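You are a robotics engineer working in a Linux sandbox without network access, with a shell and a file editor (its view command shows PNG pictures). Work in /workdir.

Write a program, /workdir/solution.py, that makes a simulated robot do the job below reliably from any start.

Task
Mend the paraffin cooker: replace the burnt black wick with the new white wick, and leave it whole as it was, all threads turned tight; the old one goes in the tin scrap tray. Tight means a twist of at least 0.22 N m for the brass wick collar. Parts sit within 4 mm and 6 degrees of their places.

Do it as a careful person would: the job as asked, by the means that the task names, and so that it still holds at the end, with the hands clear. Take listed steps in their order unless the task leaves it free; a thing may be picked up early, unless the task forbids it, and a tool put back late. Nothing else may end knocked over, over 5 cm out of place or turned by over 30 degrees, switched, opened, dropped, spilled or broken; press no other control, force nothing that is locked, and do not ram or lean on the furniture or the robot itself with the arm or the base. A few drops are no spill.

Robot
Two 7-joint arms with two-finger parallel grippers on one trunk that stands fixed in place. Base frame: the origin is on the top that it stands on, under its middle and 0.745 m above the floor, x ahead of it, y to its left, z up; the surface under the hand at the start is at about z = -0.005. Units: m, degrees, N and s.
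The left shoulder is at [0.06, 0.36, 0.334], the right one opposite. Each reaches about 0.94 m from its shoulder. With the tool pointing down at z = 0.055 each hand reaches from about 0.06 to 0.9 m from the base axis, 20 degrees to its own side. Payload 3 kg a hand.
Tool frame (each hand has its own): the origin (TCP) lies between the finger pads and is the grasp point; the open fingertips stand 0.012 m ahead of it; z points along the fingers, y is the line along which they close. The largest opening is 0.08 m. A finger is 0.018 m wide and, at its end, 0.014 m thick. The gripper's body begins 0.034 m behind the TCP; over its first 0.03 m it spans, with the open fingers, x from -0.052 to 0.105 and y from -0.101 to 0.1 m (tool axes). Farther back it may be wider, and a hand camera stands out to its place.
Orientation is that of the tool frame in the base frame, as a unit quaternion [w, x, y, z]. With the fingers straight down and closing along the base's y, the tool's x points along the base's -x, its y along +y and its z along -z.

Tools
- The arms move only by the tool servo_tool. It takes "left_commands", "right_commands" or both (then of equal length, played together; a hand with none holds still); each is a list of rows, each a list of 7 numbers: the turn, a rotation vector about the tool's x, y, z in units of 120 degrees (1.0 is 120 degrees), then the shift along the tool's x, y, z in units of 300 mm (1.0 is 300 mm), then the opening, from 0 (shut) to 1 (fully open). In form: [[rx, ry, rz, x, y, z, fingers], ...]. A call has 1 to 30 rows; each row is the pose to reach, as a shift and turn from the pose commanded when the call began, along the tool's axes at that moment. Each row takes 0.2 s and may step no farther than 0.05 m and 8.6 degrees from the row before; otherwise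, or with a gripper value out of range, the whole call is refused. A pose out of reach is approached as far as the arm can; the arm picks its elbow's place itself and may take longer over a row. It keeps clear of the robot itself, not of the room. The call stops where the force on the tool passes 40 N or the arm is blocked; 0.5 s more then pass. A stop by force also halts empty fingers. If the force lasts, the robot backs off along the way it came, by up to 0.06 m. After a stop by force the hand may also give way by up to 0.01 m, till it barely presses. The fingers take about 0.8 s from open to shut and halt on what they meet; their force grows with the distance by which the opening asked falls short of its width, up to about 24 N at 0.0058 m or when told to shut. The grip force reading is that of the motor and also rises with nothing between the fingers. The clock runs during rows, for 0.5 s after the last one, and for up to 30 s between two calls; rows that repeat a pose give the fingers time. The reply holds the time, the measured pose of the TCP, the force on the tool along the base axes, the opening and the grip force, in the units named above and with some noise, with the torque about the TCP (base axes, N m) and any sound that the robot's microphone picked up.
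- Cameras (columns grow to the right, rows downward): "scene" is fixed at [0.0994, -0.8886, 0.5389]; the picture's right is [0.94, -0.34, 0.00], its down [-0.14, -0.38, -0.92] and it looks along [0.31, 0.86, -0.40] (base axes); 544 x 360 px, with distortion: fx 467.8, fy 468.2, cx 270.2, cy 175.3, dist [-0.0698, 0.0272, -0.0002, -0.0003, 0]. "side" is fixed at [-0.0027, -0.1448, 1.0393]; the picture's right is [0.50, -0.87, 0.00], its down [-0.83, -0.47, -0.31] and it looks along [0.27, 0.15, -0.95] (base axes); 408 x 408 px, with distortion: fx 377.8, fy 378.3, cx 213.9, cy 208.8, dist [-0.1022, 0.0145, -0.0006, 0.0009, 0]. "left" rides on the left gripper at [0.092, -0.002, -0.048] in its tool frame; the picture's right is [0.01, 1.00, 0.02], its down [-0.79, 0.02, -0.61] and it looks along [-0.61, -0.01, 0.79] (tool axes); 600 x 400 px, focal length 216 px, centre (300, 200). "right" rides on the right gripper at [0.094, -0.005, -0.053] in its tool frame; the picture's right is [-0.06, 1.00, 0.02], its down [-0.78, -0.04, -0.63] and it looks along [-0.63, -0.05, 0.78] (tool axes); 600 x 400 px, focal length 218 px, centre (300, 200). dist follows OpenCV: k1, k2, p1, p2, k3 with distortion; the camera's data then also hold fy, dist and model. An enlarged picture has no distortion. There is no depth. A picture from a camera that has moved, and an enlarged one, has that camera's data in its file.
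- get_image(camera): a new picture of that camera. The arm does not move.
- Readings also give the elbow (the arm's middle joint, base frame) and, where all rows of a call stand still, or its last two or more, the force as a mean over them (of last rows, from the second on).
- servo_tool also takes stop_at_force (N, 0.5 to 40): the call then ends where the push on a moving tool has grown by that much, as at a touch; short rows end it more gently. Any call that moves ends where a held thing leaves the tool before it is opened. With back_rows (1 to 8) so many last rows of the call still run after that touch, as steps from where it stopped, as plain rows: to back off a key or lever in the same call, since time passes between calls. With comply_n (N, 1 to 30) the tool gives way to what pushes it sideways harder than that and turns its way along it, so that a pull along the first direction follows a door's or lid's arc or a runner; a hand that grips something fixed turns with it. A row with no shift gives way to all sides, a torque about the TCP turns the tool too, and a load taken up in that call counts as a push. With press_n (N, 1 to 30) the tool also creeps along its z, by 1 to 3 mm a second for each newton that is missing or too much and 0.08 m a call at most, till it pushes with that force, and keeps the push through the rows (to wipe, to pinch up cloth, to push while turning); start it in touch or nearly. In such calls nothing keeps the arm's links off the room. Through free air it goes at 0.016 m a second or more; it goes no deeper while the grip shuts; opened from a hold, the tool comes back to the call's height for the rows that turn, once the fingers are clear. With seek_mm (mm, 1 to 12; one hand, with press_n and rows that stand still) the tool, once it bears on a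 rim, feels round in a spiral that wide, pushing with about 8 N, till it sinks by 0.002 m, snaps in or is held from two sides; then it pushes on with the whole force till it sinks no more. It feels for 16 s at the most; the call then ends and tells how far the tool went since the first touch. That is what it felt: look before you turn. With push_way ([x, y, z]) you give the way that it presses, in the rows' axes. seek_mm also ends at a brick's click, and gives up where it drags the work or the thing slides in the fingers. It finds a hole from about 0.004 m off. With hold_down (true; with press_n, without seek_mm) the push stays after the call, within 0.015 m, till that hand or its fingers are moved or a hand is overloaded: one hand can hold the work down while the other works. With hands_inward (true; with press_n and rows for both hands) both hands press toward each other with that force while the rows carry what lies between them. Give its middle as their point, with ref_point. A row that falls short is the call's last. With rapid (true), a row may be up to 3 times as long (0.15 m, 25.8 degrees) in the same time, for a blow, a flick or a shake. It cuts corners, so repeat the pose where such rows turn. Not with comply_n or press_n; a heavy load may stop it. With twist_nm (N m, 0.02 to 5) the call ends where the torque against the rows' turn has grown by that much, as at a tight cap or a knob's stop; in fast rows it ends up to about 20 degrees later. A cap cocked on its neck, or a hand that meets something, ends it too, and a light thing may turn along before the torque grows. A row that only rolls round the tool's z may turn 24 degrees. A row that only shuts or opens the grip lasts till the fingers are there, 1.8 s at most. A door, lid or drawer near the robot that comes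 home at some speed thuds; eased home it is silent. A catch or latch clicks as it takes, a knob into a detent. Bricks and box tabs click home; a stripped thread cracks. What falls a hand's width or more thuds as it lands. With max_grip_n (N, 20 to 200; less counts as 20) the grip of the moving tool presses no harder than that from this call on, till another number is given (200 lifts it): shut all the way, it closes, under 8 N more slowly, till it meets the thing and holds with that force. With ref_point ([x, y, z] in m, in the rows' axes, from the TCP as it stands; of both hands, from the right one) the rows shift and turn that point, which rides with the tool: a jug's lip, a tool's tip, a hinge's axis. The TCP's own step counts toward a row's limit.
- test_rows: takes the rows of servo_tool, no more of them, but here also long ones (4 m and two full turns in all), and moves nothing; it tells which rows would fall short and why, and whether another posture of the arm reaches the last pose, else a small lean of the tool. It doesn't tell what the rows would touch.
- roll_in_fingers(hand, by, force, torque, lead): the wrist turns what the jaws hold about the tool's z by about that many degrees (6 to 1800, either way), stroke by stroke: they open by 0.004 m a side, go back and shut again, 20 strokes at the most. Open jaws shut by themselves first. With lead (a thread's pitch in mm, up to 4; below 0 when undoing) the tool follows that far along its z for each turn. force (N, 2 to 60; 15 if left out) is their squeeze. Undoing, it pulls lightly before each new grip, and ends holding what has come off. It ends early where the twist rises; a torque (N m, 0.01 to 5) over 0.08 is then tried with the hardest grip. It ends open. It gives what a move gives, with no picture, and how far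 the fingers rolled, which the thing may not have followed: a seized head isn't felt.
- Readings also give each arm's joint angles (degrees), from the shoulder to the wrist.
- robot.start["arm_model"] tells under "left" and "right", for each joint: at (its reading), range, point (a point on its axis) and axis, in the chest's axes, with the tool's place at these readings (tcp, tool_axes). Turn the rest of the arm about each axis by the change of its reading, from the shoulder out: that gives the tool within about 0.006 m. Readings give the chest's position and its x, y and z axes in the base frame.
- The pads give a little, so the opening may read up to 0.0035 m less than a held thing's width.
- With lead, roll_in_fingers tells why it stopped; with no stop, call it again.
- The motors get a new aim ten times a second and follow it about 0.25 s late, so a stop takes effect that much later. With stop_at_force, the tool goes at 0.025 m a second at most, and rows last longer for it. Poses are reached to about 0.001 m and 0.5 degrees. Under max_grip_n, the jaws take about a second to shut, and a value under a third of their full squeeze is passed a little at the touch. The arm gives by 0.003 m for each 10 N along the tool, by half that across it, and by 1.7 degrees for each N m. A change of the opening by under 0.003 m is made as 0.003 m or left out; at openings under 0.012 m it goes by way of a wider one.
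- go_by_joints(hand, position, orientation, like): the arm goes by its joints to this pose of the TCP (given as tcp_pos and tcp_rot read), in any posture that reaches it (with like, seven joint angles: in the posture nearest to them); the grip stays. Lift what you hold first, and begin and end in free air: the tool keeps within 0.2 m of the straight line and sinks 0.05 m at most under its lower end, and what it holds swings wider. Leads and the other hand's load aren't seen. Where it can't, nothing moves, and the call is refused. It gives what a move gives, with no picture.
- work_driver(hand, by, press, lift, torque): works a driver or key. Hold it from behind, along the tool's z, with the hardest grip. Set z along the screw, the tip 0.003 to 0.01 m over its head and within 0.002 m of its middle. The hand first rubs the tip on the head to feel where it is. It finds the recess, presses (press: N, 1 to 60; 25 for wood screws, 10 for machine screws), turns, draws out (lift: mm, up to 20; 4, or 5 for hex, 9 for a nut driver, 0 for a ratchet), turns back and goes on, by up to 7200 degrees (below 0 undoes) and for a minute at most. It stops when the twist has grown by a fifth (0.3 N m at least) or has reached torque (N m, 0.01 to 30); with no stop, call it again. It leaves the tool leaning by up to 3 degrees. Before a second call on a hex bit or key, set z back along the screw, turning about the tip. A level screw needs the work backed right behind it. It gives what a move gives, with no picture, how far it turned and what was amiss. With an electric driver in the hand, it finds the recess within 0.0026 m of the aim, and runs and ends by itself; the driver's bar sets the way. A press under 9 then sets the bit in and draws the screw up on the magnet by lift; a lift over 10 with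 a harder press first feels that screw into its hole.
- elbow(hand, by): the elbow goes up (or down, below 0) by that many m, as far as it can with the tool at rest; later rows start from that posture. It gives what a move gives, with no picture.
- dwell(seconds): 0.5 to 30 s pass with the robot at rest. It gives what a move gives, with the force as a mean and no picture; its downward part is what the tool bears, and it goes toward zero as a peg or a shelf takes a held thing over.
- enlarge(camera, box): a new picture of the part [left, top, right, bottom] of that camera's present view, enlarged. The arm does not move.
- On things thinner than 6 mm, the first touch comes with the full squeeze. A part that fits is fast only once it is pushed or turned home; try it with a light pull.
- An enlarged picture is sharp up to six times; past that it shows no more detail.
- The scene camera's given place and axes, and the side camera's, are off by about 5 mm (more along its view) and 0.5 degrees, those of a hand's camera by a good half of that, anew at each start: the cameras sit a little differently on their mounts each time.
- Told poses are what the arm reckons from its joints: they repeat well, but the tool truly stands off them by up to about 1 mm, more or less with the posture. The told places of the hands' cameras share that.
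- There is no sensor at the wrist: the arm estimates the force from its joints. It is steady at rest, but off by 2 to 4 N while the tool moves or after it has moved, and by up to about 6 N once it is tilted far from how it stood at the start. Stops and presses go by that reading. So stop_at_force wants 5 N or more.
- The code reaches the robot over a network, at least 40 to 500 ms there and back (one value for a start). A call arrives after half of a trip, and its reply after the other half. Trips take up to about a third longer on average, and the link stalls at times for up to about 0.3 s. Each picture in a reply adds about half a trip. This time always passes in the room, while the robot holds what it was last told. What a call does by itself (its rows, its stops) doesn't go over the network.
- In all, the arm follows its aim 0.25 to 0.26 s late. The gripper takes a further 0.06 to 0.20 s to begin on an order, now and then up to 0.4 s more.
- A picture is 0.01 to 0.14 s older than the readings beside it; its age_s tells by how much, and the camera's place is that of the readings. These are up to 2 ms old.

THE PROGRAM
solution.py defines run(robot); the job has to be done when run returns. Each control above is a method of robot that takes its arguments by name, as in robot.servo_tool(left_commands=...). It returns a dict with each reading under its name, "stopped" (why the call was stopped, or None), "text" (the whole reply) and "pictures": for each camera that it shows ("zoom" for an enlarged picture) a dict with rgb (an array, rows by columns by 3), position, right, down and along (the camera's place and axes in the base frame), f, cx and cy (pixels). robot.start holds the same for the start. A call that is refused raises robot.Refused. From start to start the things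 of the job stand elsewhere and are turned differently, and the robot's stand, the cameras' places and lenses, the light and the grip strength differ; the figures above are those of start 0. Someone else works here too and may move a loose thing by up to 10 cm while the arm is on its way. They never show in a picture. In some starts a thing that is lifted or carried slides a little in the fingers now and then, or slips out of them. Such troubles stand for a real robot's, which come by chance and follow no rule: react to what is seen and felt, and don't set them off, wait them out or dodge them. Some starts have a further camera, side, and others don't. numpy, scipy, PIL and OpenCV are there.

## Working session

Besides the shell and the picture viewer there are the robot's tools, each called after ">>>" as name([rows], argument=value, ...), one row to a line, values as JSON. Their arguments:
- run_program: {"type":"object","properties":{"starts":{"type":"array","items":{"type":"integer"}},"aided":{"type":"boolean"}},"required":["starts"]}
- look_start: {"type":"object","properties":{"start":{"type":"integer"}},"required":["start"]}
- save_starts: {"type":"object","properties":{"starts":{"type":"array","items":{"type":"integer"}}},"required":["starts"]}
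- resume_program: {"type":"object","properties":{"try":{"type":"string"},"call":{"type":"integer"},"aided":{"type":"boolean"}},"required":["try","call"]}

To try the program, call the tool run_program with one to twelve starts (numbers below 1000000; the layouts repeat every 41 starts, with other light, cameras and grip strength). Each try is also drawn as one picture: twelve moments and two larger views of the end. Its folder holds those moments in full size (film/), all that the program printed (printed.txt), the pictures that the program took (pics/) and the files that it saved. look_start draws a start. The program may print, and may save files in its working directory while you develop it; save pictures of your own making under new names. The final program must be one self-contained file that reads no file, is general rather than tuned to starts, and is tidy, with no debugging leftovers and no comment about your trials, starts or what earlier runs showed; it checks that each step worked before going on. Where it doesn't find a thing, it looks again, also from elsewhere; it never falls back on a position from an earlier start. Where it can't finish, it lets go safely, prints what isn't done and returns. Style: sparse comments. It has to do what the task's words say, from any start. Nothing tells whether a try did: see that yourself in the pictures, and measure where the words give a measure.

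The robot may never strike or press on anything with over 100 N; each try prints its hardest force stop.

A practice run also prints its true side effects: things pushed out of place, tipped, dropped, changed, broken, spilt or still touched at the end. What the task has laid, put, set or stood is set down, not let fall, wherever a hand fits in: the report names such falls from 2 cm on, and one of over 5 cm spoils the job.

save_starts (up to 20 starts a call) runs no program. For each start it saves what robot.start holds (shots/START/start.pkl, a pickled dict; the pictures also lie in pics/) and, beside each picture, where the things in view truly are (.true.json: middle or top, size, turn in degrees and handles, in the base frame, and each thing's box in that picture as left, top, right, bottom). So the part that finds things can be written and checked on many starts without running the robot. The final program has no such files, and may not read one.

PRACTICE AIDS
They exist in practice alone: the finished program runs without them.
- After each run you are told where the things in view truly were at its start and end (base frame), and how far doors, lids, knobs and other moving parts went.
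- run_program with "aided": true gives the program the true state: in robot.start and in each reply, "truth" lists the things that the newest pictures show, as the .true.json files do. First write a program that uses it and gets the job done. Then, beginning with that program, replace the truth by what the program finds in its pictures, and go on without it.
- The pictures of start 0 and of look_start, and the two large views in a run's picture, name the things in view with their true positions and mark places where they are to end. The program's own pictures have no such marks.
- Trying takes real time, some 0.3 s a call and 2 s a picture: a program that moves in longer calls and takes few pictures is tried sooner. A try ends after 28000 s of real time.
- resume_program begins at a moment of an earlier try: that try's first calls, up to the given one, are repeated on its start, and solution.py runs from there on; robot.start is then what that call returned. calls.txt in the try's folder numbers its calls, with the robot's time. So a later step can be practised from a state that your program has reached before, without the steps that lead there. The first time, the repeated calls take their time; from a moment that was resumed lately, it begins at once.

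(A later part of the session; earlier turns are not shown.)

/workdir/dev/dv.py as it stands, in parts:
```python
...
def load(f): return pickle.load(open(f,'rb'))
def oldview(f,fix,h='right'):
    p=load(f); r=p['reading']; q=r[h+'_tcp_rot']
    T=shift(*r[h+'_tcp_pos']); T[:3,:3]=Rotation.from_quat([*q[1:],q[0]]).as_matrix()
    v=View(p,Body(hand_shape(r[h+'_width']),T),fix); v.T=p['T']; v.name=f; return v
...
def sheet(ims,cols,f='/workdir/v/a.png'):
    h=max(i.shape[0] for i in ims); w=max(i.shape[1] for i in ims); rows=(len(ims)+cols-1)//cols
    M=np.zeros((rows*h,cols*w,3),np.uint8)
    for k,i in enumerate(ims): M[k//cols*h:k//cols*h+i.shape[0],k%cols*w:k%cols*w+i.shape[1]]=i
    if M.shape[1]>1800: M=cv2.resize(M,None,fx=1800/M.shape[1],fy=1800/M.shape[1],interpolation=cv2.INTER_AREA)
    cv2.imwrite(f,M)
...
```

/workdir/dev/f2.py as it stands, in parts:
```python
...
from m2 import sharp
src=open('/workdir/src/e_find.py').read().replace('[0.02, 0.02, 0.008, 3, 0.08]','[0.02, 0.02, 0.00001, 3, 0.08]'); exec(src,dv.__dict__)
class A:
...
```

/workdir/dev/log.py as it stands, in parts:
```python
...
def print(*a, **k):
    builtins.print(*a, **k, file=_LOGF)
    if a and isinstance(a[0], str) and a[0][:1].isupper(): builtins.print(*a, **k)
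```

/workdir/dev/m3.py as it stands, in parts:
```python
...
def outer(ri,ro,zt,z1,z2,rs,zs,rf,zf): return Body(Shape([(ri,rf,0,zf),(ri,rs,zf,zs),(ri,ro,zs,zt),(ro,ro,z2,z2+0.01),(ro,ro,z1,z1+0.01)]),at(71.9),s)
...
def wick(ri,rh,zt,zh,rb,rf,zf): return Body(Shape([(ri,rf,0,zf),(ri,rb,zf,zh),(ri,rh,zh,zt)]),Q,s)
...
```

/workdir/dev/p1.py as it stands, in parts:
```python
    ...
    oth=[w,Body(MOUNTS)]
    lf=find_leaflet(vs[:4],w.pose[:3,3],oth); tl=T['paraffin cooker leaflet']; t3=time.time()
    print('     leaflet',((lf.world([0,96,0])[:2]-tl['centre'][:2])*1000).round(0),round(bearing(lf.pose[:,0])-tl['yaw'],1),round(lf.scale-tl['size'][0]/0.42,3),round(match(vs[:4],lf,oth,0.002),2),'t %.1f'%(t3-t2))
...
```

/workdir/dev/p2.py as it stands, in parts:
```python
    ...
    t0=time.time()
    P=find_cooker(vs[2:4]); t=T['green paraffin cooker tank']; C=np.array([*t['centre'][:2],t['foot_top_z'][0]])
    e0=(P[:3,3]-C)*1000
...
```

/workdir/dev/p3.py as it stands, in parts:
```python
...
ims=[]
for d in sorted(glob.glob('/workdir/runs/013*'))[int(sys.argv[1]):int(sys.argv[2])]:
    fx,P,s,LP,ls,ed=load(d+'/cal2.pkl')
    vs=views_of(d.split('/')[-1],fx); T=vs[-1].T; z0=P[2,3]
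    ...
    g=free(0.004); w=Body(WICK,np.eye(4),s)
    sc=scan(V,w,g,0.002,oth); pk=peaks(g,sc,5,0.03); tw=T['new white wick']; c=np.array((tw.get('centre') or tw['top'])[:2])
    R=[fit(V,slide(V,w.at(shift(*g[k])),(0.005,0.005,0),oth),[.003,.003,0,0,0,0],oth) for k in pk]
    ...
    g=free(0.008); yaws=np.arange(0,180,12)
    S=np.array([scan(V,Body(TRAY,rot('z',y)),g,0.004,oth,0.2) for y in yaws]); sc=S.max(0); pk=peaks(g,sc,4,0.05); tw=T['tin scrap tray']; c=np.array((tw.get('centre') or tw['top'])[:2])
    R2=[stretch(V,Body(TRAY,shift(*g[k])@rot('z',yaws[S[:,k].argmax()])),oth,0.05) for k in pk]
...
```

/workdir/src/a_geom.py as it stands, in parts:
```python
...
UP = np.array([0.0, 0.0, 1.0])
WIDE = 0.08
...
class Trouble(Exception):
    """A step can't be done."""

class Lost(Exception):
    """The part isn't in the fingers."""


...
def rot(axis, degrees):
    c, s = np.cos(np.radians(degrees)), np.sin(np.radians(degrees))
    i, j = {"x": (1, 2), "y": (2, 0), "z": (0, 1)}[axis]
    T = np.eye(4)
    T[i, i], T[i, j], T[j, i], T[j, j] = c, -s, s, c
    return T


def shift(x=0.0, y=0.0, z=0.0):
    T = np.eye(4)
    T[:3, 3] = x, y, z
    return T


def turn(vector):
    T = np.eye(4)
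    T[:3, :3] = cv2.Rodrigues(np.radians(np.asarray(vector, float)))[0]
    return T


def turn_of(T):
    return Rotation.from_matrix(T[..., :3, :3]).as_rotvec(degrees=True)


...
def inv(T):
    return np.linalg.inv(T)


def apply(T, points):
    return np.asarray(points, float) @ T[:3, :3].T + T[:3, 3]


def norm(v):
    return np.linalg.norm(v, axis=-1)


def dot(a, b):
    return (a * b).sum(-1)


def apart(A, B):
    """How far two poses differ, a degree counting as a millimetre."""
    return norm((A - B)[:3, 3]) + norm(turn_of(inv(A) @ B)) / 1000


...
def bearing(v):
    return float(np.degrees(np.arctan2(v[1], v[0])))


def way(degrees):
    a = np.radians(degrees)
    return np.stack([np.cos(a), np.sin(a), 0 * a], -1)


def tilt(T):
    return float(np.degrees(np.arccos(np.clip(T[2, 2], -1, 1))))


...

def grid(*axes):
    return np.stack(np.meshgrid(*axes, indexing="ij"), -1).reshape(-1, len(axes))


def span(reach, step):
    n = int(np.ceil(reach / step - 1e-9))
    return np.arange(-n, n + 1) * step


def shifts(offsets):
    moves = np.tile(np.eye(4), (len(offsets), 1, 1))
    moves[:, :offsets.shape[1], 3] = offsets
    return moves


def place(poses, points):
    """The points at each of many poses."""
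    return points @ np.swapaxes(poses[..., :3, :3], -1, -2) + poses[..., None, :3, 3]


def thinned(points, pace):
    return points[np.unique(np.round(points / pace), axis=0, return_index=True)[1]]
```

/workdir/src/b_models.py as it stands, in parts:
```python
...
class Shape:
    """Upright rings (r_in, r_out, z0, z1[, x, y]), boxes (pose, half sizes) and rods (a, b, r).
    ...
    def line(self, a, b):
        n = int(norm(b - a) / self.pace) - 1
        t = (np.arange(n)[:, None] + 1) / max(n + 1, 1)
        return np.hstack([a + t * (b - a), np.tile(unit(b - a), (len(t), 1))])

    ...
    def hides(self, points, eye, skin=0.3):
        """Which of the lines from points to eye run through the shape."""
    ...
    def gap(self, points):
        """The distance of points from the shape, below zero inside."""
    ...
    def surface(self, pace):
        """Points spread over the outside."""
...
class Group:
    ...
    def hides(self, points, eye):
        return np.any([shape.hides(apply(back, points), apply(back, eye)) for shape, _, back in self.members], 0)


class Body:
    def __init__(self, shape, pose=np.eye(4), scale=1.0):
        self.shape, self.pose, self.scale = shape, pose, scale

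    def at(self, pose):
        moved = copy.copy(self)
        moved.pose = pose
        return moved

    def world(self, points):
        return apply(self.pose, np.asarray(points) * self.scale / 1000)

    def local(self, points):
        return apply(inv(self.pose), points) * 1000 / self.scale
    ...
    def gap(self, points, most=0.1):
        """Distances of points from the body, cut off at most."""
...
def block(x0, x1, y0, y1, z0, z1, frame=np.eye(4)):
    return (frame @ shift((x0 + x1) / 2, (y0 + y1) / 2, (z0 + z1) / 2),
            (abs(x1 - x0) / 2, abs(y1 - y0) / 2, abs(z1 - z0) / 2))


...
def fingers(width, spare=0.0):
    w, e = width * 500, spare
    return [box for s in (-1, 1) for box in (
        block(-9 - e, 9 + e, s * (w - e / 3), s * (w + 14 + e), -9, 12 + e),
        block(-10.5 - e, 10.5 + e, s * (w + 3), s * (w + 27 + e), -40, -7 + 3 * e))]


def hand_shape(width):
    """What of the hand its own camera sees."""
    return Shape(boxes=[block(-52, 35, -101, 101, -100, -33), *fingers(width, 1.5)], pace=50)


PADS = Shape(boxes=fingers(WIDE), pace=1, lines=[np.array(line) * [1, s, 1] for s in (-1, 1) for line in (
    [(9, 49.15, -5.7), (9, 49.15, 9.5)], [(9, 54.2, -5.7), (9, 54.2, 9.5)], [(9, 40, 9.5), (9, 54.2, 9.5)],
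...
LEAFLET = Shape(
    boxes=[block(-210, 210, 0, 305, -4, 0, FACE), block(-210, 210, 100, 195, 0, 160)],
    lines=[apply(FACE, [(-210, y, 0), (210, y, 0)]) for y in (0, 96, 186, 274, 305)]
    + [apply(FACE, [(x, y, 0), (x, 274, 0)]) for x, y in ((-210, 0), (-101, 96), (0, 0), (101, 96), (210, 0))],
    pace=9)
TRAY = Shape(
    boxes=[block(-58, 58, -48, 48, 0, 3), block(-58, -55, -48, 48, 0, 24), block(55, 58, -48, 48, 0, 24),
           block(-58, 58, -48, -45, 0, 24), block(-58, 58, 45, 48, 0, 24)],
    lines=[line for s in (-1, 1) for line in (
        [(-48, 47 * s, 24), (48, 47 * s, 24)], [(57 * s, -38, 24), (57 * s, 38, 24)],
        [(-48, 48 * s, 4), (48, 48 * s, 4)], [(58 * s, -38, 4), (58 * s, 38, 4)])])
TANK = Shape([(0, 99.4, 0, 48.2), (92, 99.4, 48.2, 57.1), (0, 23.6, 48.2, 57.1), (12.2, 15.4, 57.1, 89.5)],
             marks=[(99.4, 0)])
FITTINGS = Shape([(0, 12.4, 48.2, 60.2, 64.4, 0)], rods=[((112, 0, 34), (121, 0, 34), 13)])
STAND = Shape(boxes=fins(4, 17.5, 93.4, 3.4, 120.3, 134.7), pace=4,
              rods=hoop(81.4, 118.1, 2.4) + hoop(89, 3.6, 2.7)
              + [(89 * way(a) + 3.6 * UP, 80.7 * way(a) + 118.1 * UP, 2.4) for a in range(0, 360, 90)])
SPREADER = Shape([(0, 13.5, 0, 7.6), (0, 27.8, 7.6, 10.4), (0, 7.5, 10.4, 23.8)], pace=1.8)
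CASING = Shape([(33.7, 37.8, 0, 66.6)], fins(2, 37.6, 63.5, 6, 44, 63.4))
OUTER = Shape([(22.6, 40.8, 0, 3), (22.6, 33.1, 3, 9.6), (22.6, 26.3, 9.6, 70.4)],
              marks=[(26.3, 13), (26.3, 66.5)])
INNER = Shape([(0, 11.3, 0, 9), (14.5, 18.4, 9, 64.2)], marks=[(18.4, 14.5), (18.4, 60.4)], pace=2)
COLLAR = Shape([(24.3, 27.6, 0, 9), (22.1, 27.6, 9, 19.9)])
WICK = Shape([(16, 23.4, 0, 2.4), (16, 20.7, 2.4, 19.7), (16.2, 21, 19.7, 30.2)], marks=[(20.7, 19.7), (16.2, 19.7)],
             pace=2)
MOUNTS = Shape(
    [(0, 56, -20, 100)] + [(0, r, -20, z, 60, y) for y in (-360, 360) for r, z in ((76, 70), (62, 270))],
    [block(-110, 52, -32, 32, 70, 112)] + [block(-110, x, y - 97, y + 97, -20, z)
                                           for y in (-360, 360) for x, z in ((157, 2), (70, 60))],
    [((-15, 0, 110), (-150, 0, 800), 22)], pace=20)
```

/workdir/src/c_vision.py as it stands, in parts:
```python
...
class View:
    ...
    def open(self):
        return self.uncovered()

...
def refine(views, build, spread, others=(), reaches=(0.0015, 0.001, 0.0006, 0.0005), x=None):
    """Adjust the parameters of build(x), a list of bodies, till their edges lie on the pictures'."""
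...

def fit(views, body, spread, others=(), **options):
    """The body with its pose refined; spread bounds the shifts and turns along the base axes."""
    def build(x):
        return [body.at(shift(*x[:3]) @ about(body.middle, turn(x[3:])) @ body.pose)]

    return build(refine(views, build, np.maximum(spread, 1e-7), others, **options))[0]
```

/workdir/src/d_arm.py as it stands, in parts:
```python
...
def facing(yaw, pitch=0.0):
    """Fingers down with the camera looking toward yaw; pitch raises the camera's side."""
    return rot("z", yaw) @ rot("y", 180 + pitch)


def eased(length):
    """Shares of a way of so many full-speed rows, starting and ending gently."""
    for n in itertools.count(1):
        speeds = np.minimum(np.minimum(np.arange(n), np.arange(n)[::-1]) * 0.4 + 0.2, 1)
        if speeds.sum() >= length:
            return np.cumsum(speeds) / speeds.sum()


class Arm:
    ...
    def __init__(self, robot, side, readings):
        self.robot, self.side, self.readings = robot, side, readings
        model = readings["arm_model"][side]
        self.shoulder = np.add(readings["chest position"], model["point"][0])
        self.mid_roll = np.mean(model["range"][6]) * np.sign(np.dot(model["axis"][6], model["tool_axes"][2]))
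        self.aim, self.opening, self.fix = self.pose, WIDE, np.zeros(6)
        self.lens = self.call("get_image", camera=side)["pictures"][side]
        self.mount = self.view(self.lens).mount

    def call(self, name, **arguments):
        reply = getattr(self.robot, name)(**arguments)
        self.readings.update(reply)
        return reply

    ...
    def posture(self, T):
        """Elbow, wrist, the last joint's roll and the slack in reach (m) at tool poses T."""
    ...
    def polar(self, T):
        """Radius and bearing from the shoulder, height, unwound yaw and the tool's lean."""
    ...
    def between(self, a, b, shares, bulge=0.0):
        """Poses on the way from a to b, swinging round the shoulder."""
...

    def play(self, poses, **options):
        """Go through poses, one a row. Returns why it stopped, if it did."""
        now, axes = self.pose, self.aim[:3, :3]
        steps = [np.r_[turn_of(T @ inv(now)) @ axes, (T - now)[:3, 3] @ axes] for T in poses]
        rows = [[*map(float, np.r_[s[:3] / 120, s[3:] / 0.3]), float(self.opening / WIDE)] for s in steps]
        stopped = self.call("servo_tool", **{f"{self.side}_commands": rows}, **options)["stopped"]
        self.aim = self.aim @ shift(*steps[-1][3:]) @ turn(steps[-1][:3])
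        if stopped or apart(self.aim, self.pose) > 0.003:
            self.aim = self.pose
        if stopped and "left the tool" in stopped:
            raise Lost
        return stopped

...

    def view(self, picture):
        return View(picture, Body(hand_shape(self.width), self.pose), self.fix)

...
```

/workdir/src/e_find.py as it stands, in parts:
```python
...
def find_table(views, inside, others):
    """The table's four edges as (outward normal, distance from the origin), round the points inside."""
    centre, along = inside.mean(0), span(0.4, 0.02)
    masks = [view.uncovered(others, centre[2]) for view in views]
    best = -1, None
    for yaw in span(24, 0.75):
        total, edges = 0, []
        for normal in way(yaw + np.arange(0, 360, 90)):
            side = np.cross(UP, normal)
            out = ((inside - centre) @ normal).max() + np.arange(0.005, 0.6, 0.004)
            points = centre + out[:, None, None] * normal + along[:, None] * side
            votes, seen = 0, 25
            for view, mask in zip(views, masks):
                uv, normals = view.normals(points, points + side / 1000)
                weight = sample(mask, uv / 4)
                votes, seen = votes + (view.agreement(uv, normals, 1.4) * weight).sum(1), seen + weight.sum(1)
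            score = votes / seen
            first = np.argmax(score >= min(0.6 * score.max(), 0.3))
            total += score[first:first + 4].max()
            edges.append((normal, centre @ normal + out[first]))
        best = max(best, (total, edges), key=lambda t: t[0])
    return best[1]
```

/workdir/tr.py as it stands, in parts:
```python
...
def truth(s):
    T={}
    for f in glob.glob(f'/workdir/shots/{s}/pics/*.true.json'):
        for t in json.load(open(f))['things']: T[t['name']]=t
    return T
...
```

View /workdir/v/a0.png

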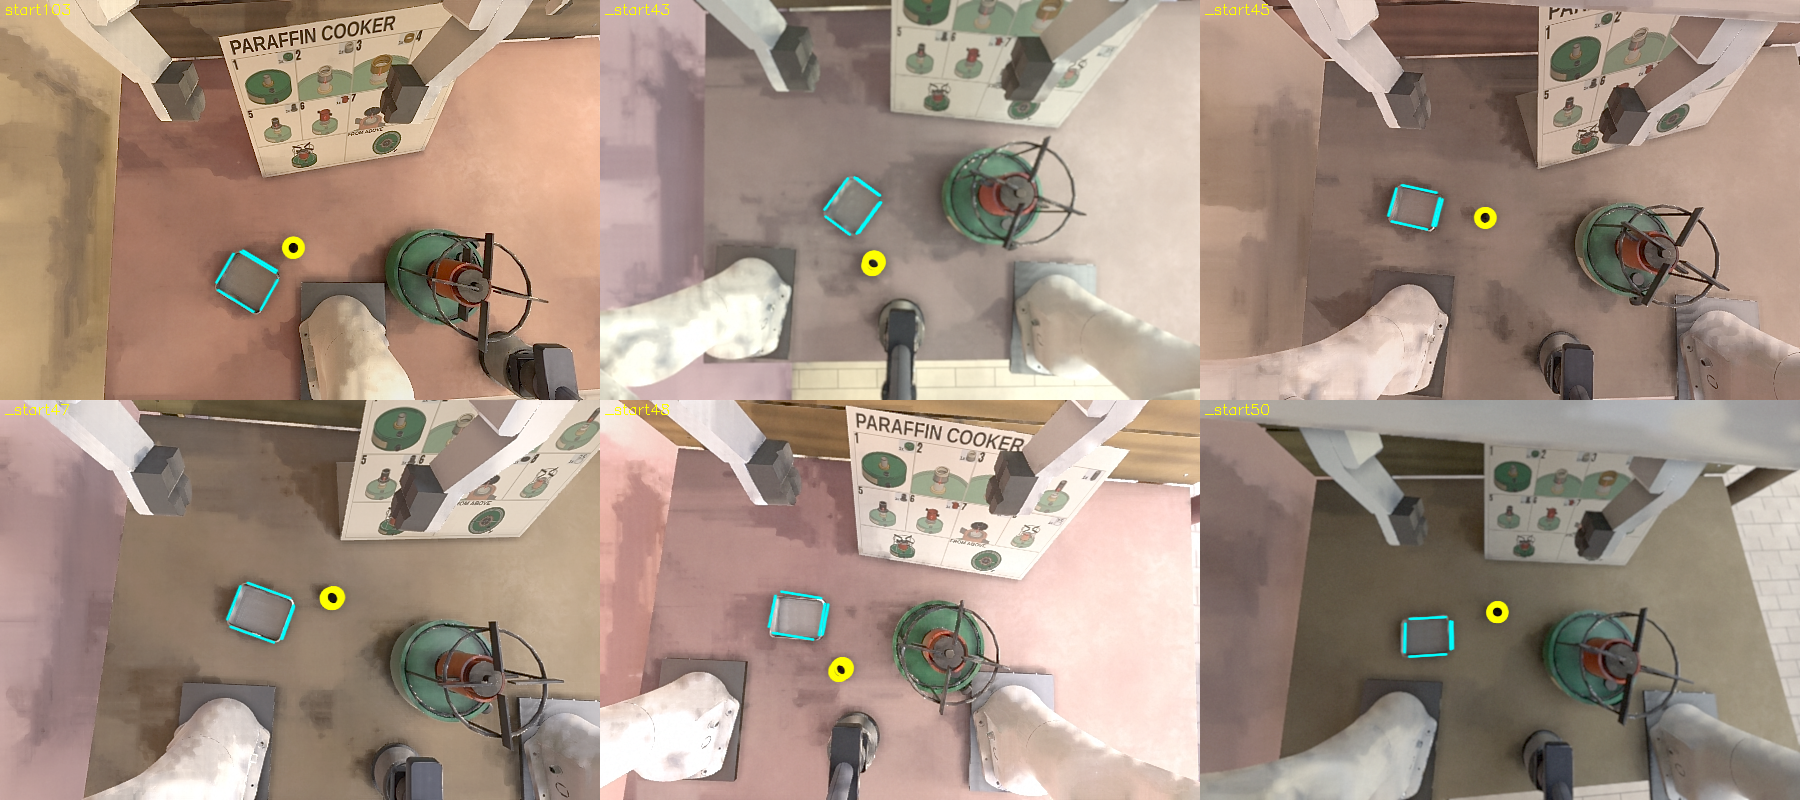

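```bash
cd /workdir && python3 - <<'E'
p='src/a_geom.py'; s=open(p).read()
s=s.replace('''class Lost(Exception):
    """The part isn't in the fingers."""
''','''class Again(Exception):
    """A step went otherwise than planned; the argument, if any, is a thing to look for."""


class Lost(Again):
    """The part isn't in the fingers."""
''')
s=s.replace('''def grid(*axes):''','''def raised(T, height):
    return shift(z=max(height - T[2, 3], 0)) @ T


def grid(*axes):''')
open(p,'w').write(s)

p='src/c_vision.py'; s=open(p).read()
a=s.index('def fit(')
s=s[:a]+'''def fit(views, body, spread, others=(), frame=None, **options):
    """The body with its pose refined; spread bounds the shifts and turns along the frame's axes."""
    frame = shift(*body.middle) if frame is None else frame

    def build(x):
        return [body.at(frame @ shift(*x[:3]) @ turn(x[3:]) @ inv(frame) @ body.pose)]

    return build(refine(views, build, np.maximum(spread, 1e-7), others, **options))[0]


'''
open(p,'w').write(s)

p='src/b_models.py'; s=open(p).read()
s=s.replace('''class Body:
    def __init__(self, shape, pose=np.eye(4), scale=1.0):
        self.shape, self.pose, self.scale = shape, pose, scale
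''','''class Body:
    """A shape in the room. It looks the same in so many folds of a turn; 0 is round."""

    def __init__(self, shape, pose=np.eye(4), scale=1.0, folds=1):
        self.shape, self.pose, self.scale, self.folds = shape, pose, scale, folds
''')
s=s.replace('''PADS = Shape(''','''@functools.lru_cache(maxsize=None)
def hand_points(width):
    return np.vstack([thinned(HAND.skin, 9), thinned(Shape(boxes=fingers(width), pace=50).surface(11), 4)]) / 1000


HAND = Shape(boxes=[block(-35, 35, -103, 103, -110, -34), block(-52, -35, -25, 25, -110, -34),
                    block(35, 75, -10, 10, -110, -55), block(75, 128, -26, 26, -92, -34)], pace=3.2)
PADS = Shape(''')
s=s.replace('''FITTINGS = Shape([(0, 12.4, 48.2, 60.2, 64.4, 0)], rods=[((112, 0, 34), (121, 0, 34), 13)])''',
'''FITTINGS = Shape([(0, 12.4, 48.2, 60.2, 45.5, -45.5)], rods=[((79, -79, 34), (85.5, -85.5, 34), 13)])''')
s=s.replace('''SPREADER = Shape(''','''STAND_HULL = Shape([(0, 93, 0, 134.7)])
SPREADER = Shape(''')
s=s.rstrip('\n')+'''


class Part(Body):
    """A part of the cooker. In mm: its foot's height when seated, the lift that frees it, how much
    of that is a snug fit, how low the fingertips go, the width gripped and how far out from its axis."""

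    def __init__(self, name, shape, seat, lift, snug, tips, thick, out=0.0, folds=0):
        super().__init__(shape, folds=folds)
        self.name, self.seat, self.lift, self.snug = name, seat, lift, snug
        self.tips, self.thick, self.out = tips, thick, out
        self.seated = True

    def metres(self, mm):
        return mm * self.scale / 1000

    @property
    def radius(self):
        return self.metres(norm(self.shape.skin[:, :2]).max())

    @property
    def opening(self):
        return round(self.metres(self.thick) + (0.011 if self.shape in (COLLAR, WICK) else 0.016), 3)

    @property
    def approach(self):
        """How far over its grip the fingertips are clear of it."""
        return self.metres(self.shape.skin[:, 2].max() - self.tips) + 0.025

    @property
    def solid(self):
        return Body(STAND_HULL, self.pose, self.scale) if self.shape is STAND else self

    def grips(self):
        """Tool poses in the part's axes, and what speaks against each."""
        skin, found = self.metres(self.shape.skin), []
        pitches = [0] if self.shape is COLLAR else np.arange(0, 50, 7)
        for yaw, pitch, out in itertools.product(range(0, 360, 360 // (self.folds or 24)), pitches,
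                                                 {self.out, -self.out}):
            height = self.metres(self.tips) + way(pitch) @ [0.012, 0.009, 0]
            grip = rot("z", yaw) @ shift(-self.metres(out), 0, height) @ facing(0, pitch)
            if Body(HAND, grip).gap(skin).min() > 0.003:
                found.append((grip, pitch / 150 + 0.4 * (out < 0)))
        return [np.array(column) for column in zip(*found)]


def cooker_parts():
    """From the top down, and then the new wick."""
    return [Part("pot stand", STAND, 48.2, 113, 9, 117, 3.4, out=30, folds=4),
            Part("flame spreader", SPREADER, 137.1, 8, 8, 12, 15),
            Part("casing", CASING, 74.8, 70, 7, 43, 6, out=53, folds=2),
            Part("outer sleeve", OUTER, 71.9, 73, 16, 44, 52.6),
            Part("inner sleeve", INNER, 80.6, 9, 9, 36, 36.8),
            Part("collar", COLLAR, 51.8, 38, 36, 2.5, 55.2),
            Part("burnt wick", WICK, 57.1, 33, 33, 12, 41.4),
            Part("new wick", WICK, 57.1, 33, 33, 10, 41.4)]


'''
open(p,'w').write(s)

p='src/d_arm.py'; s=open(p).read()
a=s.index('    def play('); b=s.index('    def view(')
s=s[:a]+'''    def bodies(self):
        joints = [self.shoulder, self.reading("elbow"), self.posture(self.pose)[1],
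                  *apply(self.pose, [(0, 0, -0.22), (0, 0, -0.12)])]
        rods = [(1000 * a, 1000 * b, r) for a, b, r in zip(joints, joints[1:], (85, 85, 70, 55))]
        return [Body(Shape(rods=rods, pace=9)), Body(HAND, self.pose), Body(hand_shape(self.width), self.pose)]

    def send(self, steps, **options):
        """Play rows of turns (degrees) and shifts (m). Returns why it stopped, if it did."""
        rows = [[*map(float, np.r_[s[:3] / 120, s[3:] / 0.3]), float(self.opening / WIDE)] for s in steps]
        stopped = self.call("servo_tool", **{f"{self.side}_commands": rows}, **options)["stopped"]
        self.aim = self.aim @ shift(*steps[-1][3:]) @ turn(steps[-1][:3])
        if stopped or apart(self.aim, self.pose) > 0.003:
            self.aim = self.pose
        if self.opening == 0 and (self.width < 0.001 or "left the tool" in (stopped or "")):
            raise Lost
        return stopped

    def play(self, poses, **options):
        now, axes = self.pose, self.aim[:3, :3]
        stopped = self.send([np.r_[turn_of(T @ inv(now)) @ axes, (T - now)[:3, 3] @ axes] for T in poses], **options)
        return stopped or ("out of reach" if apart(self.pose, poses[-1]) > 0.008 else None)

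    def move(self, goal, pace=0.036, bulge=0.0, **options):
        """Go to goal at pace metres a row. Returns why it stopped, if it did."""
        start = self.pose
        probe = self.between(start, goal, np.linspace(0, 1, 13), bulge)
        steps = inv(probe[:-1]) @ probe[1:]
        length = 12 * max(norm(steps[:, :3, 3]).max() / pace, norm(turn_of(steps)).max() / 7.8)
        legs = int(length // 27) + 1
        for leg in range(legs):
            stopped = self.play(self.between(start, goal, (leg + eased(length / legs)) / legs, bulge), **options)
            if stopped:
                return stopped

    def settle(self, goal):
        for _ in range(3):
            if apart(self.pose, goal) > 0.0005 and self.move(goal, 0.01):
                raise Again

    def roll(self, degrees, pace, rise=0.0, **options):
        """Turn clockwise about the fingers' axis at pace degrees a row."""
        shares = np.linspace(0, 1, int(np.ceil(abs(degrees) / pace)) + 1)[1:]
        return self.send(shares[:, None] * [0, 0, degrees, 0, 0, -rise], **options)

    def jaws(self, opening):
        self.opening = min(opening, WIDE)
        self.send(np.zeros((1, 6)))

'''+s[b:]
open(p,'w').write(s)

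p='src/e_find.py'; s=open(p).read()
s=s.replace('''"""The table's four edges as (outward normal, distance from the origin), round the points inside."""''','''"""The table's right, far and left edges as (outward normal, distance), round the points inside."""''')
s=s.replace("way(yaw + np.arange(0, 360, 90))","way(yaw + span(90, 90))")
open(p,'w').write(s)
E
cat > src/f_plan.py <<'E'
# ---------------------------------------------------------------- planning

class Bench:
    """What stands where, and how the arms get about among it."""

    def __init__(self, arms):
        self.arms, self.arm = arms, arms[-1]
        self.parts = cooker_parts()
        self.stand, _, self.casing, _, _, self.collar, self.burnt, self.wick = self.parts
        self.wick.seated = False
        self.tank, self.fittings, self.tray = Body(TANK), Body(FITTINGS), Body(TRAY, shift(z=-1), folds=2)
        self.leaflet, self.edges = None, []
        self.load = self.grip = None

    @property
    def level(self):
        return self.tank.pose[2, 3]

    @property
    def built(self):
        return [self.tank, self.fittings] + [part for part in self.parts if part.seated]

    def seat(self, part):
        return self.tank.pose @ shift(z=part.metres(part.seat))

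    def move_cooker(self, pose):
        change = pose @ inv(self.tank.pose)
        for body in self.built:
            body.pose = change @ body.pose

    def covers(self, *but):
        """What may hide a thing from a camera."""
        bodies = [self.tank, self.fittings, *self.parts, self.tray, self.leaflet, Body(MOUNTS)]
        return [body for body in bodies if body not in but]

    def obstacles(self, but=None):
        """Bodies, each with the berth to give it."""
        parts = [(part.solid, 0.002 if part.seated else 0.008) for part in self.parts if part not in (but, self.load)]
        return parts + [(self.tank, 0.002), (self.fittings, 0.002), (self.tray, 0.002), (self.leaflet, 0.015),
                        (Body(MOUNTS), 0.008)]

    def inside(self, points):
        return np.min([distance - points @ normal for normal, distance in self.edges], 0)

    def room(self, arm, poses, opening, but=None, laden=False):
        """How far the arm keeps from everything at each tool pose, up to 0.03 m."""
        cloud = hand_points(opening)
        if laden:
            cloud = np.vstack([cloud, self.load.at(inv(self.grip)).skin])
        points = place(poses, cloud)
        elbow, wrist = arm.posture(poses)[:2]
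        links = np.concatenate([np.linspace(elbow, wrist, 5, axis=1), place(poses, np.outer([-0.13, -0.23], UP))], 1)
        girth = np.array([0.085] * 5 + [0.055, 0.06])
        bodies = self.obstacles(but) + [(body, 0.02) for other in self.arms if other is not arm
                                        for body in other.bodies()]
        gaps = [self.inside(points), self.inside(links[:, 4:]) - 0.05, 3 * (points[..., 2] - self.level)]
        for body, berth in bodies:
            gaps += [body.gap(points, berth + 0.03) - berth, body.gap(links, 0.15) - girth - berth]
        return np.min([gap.min(1) for gap in gaps], 0)

    def route(self, arm, goal):
        """Legs (pose, bulge) that lead to goal over and round the things."""
        start, laden = arm.pose, self.load is not None and arm is self.arm
        opening = round(max(arm.width, arm.opening), 3)
        ends = np.array([start, goal])
        room_at_ends, slack = self.room(arm, ends, opening, laden=laden), min(arm.posture(ends)[3].min(), 0)

        @functools.lru_cache(maxsize=None)
        def lack(leg, height, bulge):
            a, b = (start, raised(start, height), raised(goal, height), goal)[leg:leg + 2]
            length = abs(arm.polar(a) - arm.polar(b)) @ [1, 0.009, 1, 0.002, 0.002, 0.002] + abs(bulge)
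            poses = arm.between(a, b, np.linspace(0, 1, int(length / 0.025) + 2), bulge)
            gone = np.array([[apart(T, end) for end in ends] for T in poses])
            need = np.minimum((room_at_ends - 0.001 + 0.1 * gone).min(1), 0.015 if leg == 1 else 0)
            return max((need - self.room(arm, poses, opening, laden=laden)).max(),
                       slack - 0.004 - arm.posture(poses)[3].min())

        heights = np.arange(min(start[2, 3], goal[2, 3]), 0.6, 0.025)
        for height, bulge in sorted(itertools.product(heights, span(0.15, 0.05)), key=lambda w: w[0] + abs(w[1]) / 2):
            if all(lack(*leg) <= 0 for leg in ((0, height, 0), (2, height, 0), (1, height, bulge))):
                return [(raised(start, height), 0), (raised(goal, height), bulge), (goal, 0)]

    def workable(self, arm, part, poses, costs, rise, most):
        """The cheapest of the tool poses, as (cost, index), from which the hand can rise straight up."""
        slack = np.minimum(arm.posture(poses)[3], arm.posture(shift(z=rise) @ poses)[3])
        need = 0.02 if part is self.collar else 0.004
        costs = costs + 8 * np.maximum(need + 0.025 - slack, 0)
        order = [k for k in np.argsort(costs) if slack[k] > need][:600]
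        found = []
        for i in range(0, len(order), 20):
            some = order[i:i + 20]
            room = np.min([self.room(arm, shift(z=z) @ poses[some], part.opening, part) for z in (0, rise / 2, rise)], 0)
            found += [(costs[k] + 15 * max(0.012 - r, 0), k) for k, r in zip(some, room) if r > 0]
            if len(found) >= most:
                break
        return sorted(found)

    def rise(self, part, seated):
        return max(part.approach, part.metres(part.lift) + 0.02 if seated else 0)

    def plan(self, part, goals, costs, seating=False):
        """The best arm, grip and goal for carrying the part, or None."""
        if self.load:
            choices = [(0, self.arm, self.grip)]
        else:
            grips, dislike = part.grips()
            choices = [(cost + 0.15 * (arm is not self.arm), arm, grips[k]) for arm in self.arms for cost, k in
                       self.workable(arm, part, part.pose @ grips, dislike, self.rise(part, part.seated), 200)]
        best, tried = (np.inf, None), set()
        for cost, arm, grip in sorted(choices, key=lambda choice: choice[0]):
            kind = (arm, *np.round(inv(grip)[:3, 2:], 3).ravel())
            if cost + costs.min() < best[0] and (seating or kind not in tried):
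                tried.add(kind)
                rolled = abs(arm.posture(goals @ grip)[2] - arm.posture(part.pose @ grip)[2])
                ends = self.workable(arm, part, goals @ grip, costs + rolled / 1500, self.rise(part, seating), 8)
                if ends and cost + ends[0][0] < best[0]:
                    best = cost + ends[0][0], (arm, grip, goals[ends[0][1]])
        return best[1]

    def spots(self, step, margin, but=None):
        """Places on the bare table, and how far each is from the things on it."""
        spots = grid(np.arange(0.02, 0.9, step), np.arange(-0.9, 0.9, step), [self.level])
        spots = spots[self.inside(spots) > margin]
        gaps = np.min([body.gap(spots + 0.012 * UP, margin + 0.1) for body, _ in self.obstacles(but)], 0)
        return spots[gaps > margin], gaps[gaps > margin]

    def parking(self, part):
        """Poses on the table where the part is out of the way, and their costs."""
        spots, gaps = self.spots(0.025, part.radius + 0.02, part)
        tall = 0.13 if part.shape.skin[:, 2].max() > 40 else 0.07
        keep = [(self.tank, 0.15)] + [(body, tall) for body in (self.wick, self.tray) if body is not part]
        costs = norm(spots - part.pose[:3, 3]) + 5 * np.maximum(part.radius + 0.06 - gaps, 0)
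        costs += 8 * np.maximum(part.radius + 0.09 - np.minimum(self.inside(spots), spots[:, 0]), 0)
        for body, distance in keep:
            costs += 20 * np.maximum(part.radius + distance - norm((spots - body.pose[:3, 3])[:, :2]), 0)
        return turned(shifts(spots), costs, 24)

    def vantage(self, arm, point, distance, but=(), seen=()):
        """A tool pose that shows the point, unlike those it was seen from."""
        poses = np.array([facing(yaw, pitch) for yaw in range(0, 360, 15) for pitch in (0, 18, 36)] * 3)
        extra = np.repeat([0, 0.06, 0.12], len(poses) // 3)
        cameras = poses @ arm.mount
        poses[:, :3, 3] = point - cameras[:, :3, 3] - (distance + extra[:, None]) * cameras[:, :3, 2]
        _, _, roll, slack = arm.posture(poses)
        costs = 3 * extra + abs(roll - arm.posture(arm.pose)[2]) / 1000
        for T in seen:
            costs += np.maximum(80 - norm(turn_of(inv(T) @ poses)), 0) / 100
        for k in np.argsort(costs):
            eye = (poses[k] @ arm.mount)[:3, 3]
            if (slack[k] > 0.01 and not any(body.hides(point[None], eye)[0] for body in self.covers(*but))
                    and self.room(arm, poses[k:k + 1], WIDE, laden=self.load is not None)[0] > 0.015):
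                return poses[k]

    def resting_pose(self, arm):
        angles = np.sign(arm.shoulder[1]) * np.arange(50, -25, -10)
        poses = np.array([shift(*arm.shoulder + 0.3 * way(a) + 0.15 * UP) @ facing(a) for a in angles])
        return poses[np.argmax(np.minimum(self.room(arm, poses, WIDE), 0.02))]

    def swing(self, arm, part, point):
        """The widest range of yaws through which the hand can turn at the point."""
        yaws = bearing(point - arm.shoulder) - arm.mid_roll + span(130, 10)
        poses = np.array([shift(*point) @ facing(yaw) for yaw in yaws])
        runs, count = ndimage.label((arm.posture(poses)[3] > 0) & (self.room(arm, poses, part.opening, part) > 0))
        yaws = max((yaws[runs == k + 1] for k in range(count)), key=len, default=[])
        if len(yaws) < 4:
            raise Trouble("the hand has no room to turn the collar")
        return yaws[0], yaws[-1]


def turned(poses, costs, count):
    """Each pose at so many turns about its axis."""
    turns = np.array([rot("z", 360 * k / count) for k in range(count)])
    return (poses[:, None] @ turns).reshape(-1, 4, 4), np.repeat(costs, count).astype(float)


E
cat > dev/plan1.py <<'E'
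# offline feasibility over the saved layouts
import sys; sys.path.insert(0,'/workdir')
from tr import *
from dv import *
class Fake(Arm):
    def __init__(s,side,rd):
        s.side=side; m=rd['arm_model'][side]; s.shoulder=np.add(rd['chest position'],m['point'][0])
        s.mid_roll=np.mean(m['range'][6])*np.sign(np.dot(m['axis'][6],m['tool_axes'][2])); s.opening=WIDE; s.w=WIDE
        s.T=shift(0.33,rd[side+'_tcp_pos'][1],0.45)@facing(0,28)
    pose=property(lambda s:s.T); width=property(lambda s:s.w)
    def reading(s,n): return s.posture(s.T)[0]
K=280
def px(p): return (int((0.72-p[1])*K),int((0.8-p[0])*K))
ims=[]
cal={int(d.split('start')[1])%41:load(d+'/cal2.pkl') for d in glob.glob('/workdir/runs/013*')}
for n in eval(sys.argv[1]):
    T=truth(n); rd=start(n); t0=time.time()
    if 'tin scrap tray' not in T: continue
    b=Bench([Fake(h,rd) for h in('left','right')])
    t=T['green paraffin cooker tank']; s=min(t['size'][:2])/0.2; z0=t['foot_top_z'][0]; xy=lambda t:(t.get('centre') or t['top'])[:2]
    for x in (b.tank,b.fittings): x.pose=shift(*xy(t),z0)@rot('z',t['yaw']); x.scale=s
    for p in b.parts: p.scale=s; p.pose=b.seat(p)
    b.wick.pose=shift(*xy(T['new white wick']),z0); t=T['tin scrap tray']; b.tray.pose=shift(*xy(t),z0)@rot('z',t['yaw'])
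    t=T['paraffin cooker leaflet']; k=t['size'][0]/0.42; b.leaflet=Body(LEAFLET,shift(*xy(t),z0)@rot('z',t['yaw'])@shift(0,-0.096*k),k)
    sk=np.vstack([b.leaflet.skin,b.tray.skin])
    b.edges=[cal[n][5][i] for i in(3,0,1)] if n in cal else [(way(-90),0.72),(way(0),max(0.6,sk[:,0].max())),(way(90),max(0.45,sk[:,1].max()+0.05))]
    out=[]
    def go(arm,goal):
        r=b.route(arm,goal); arm.T=goal
        if r is None: out.append('NOROUTE'); return 0
        return max(x[0][2,3] for x in r)
    def use(arm):
        for a in b.arms:
            if a is not arm: go(a,b.resting_pose(a))
        b.arm=arm
    use(b.arms[0]); use(b.arms[1])
    im=np.full((int(0.95*K),int(1.5*K),3),255,'u1')
    def paint():
        for i,x in enumerate([b.leaflet,b.tank,b.tray,Body(MOUNTS),*b.parts]):
            col=[(0,160,220),(0,160,0),(200,100,0),(150,150,150),(0,0,0),(90,90,90),(0,90,255),(200,0,200),(200,200,0),(0,200,200),(0,0,0),(255,0,0)][i]
            for p in x.skin: cv2.circle(im,px(p),2,col,-1)
        for nn,d in b.edges: cv2.line(im,px(nn*d+np.cross(UP,nn)),px(nn*d-np.cross(UP,nn)),(0,0,0))
        cv2.putText(im,str(n),(4,16),0,0.6,(0,0,0),2); ims.append(im)
    def bring(p,where):
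        if where=='park': g=b.parking(p)
        elif where=='tray': g=turned((b.tray.pose@shift(z=0.0035))[None],[0],24)
        else: g=turned(b.seat(p)[None],[0.4],p.folds or 24); g[1][0]=0
        pl=b.plan(p,*g,where=='seat')
        if pl is None:
            out.append(p.name[:3]+':NONE'); p.pose=g[0][0]; p.seated=where=='seat'; return
        arm,G,goal=pl; use(arm); arm.opening=arm.w=p.opening
        if p is b.collar and where=='park':
            try: lo,hi=b.swing(arm,p,(p.pose@G)[:3,3]); out.append('sw%d'%(hi-lo))
            except Trouble: out.append('NOSWING')
        go(arm,shift(z=p.approach)@p.pose@G); arm.T=shift(z=b.rise(p,p.seated))@p.pose@G
        b.load,b.grip=p,G; p.seated=False; arm.opening=0; arm.w=p.metres(p.thick)
        h=go(arm,shift(z=b.rise(p,where=='seat'))@goal@G); d=norm((goal-p.pose)[:2,3])
        p.pose=goal; p.seated=where=='seat'; b.load=None; arm.T=shift(z=p.approach)@goal@G; arm.opening=arm.w=p.opening
        if where!='seat' or p is b.wick or apart(goal,b.seat(p))>0.001: out.append('%s:%s%d/%d/%d%s'%(p.name[:3],arm.side[0].upper(),round(180-tilt(G)),d*100,h*100,'-' if inv(G)[0,3]>0.02 and p.out else ''))
    for p in b.parts[:6]: bring(p,'park')
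    paint()
    bring(b.burnt,'tray')
    for p in [b.wick]+b.parts[5::-1]: bring(p,'seat')
    print(n,*out,'%.0fs'%(time.time()-t0),flush=True)
sheet(ims,4,'/workdir/v/%s.png'%sys.argv[2])
E
cd dev; export OMP_NUM_THREADS=1 OPENBLAS_NUM_THREADS=1; timeout 500 python3 plan1.py "[15,21,11]" a
```

```text
15 pot:R0/25/30 fla:R0/22/19 cas:R7/45/21 out:R14/23/21 inn:R0/17/17 col:NONE bur:R7/37/12 new:R7/22/12 col:NONE 24s
21 pot:R0/27/29 fla:R0/19/18 cas:R0/40/20 out:R0/19/20 inn:R7/18/17 sw260 NOROUTE col:R0/20/0 bur:NONE new:NONE NOROUTE 21s
11 pot:R28/39/32 fla:R28/37/19 NOROUTE cas:R14/43/0- NOROUTE out:R28/47/22 NOROUTE inn:L0/17/0 col:NONE NOROUTE bur:L14/21/13 new:NONE col:NONE NOROUTE out:NONE NOROUTE pot:NONE 31s
```

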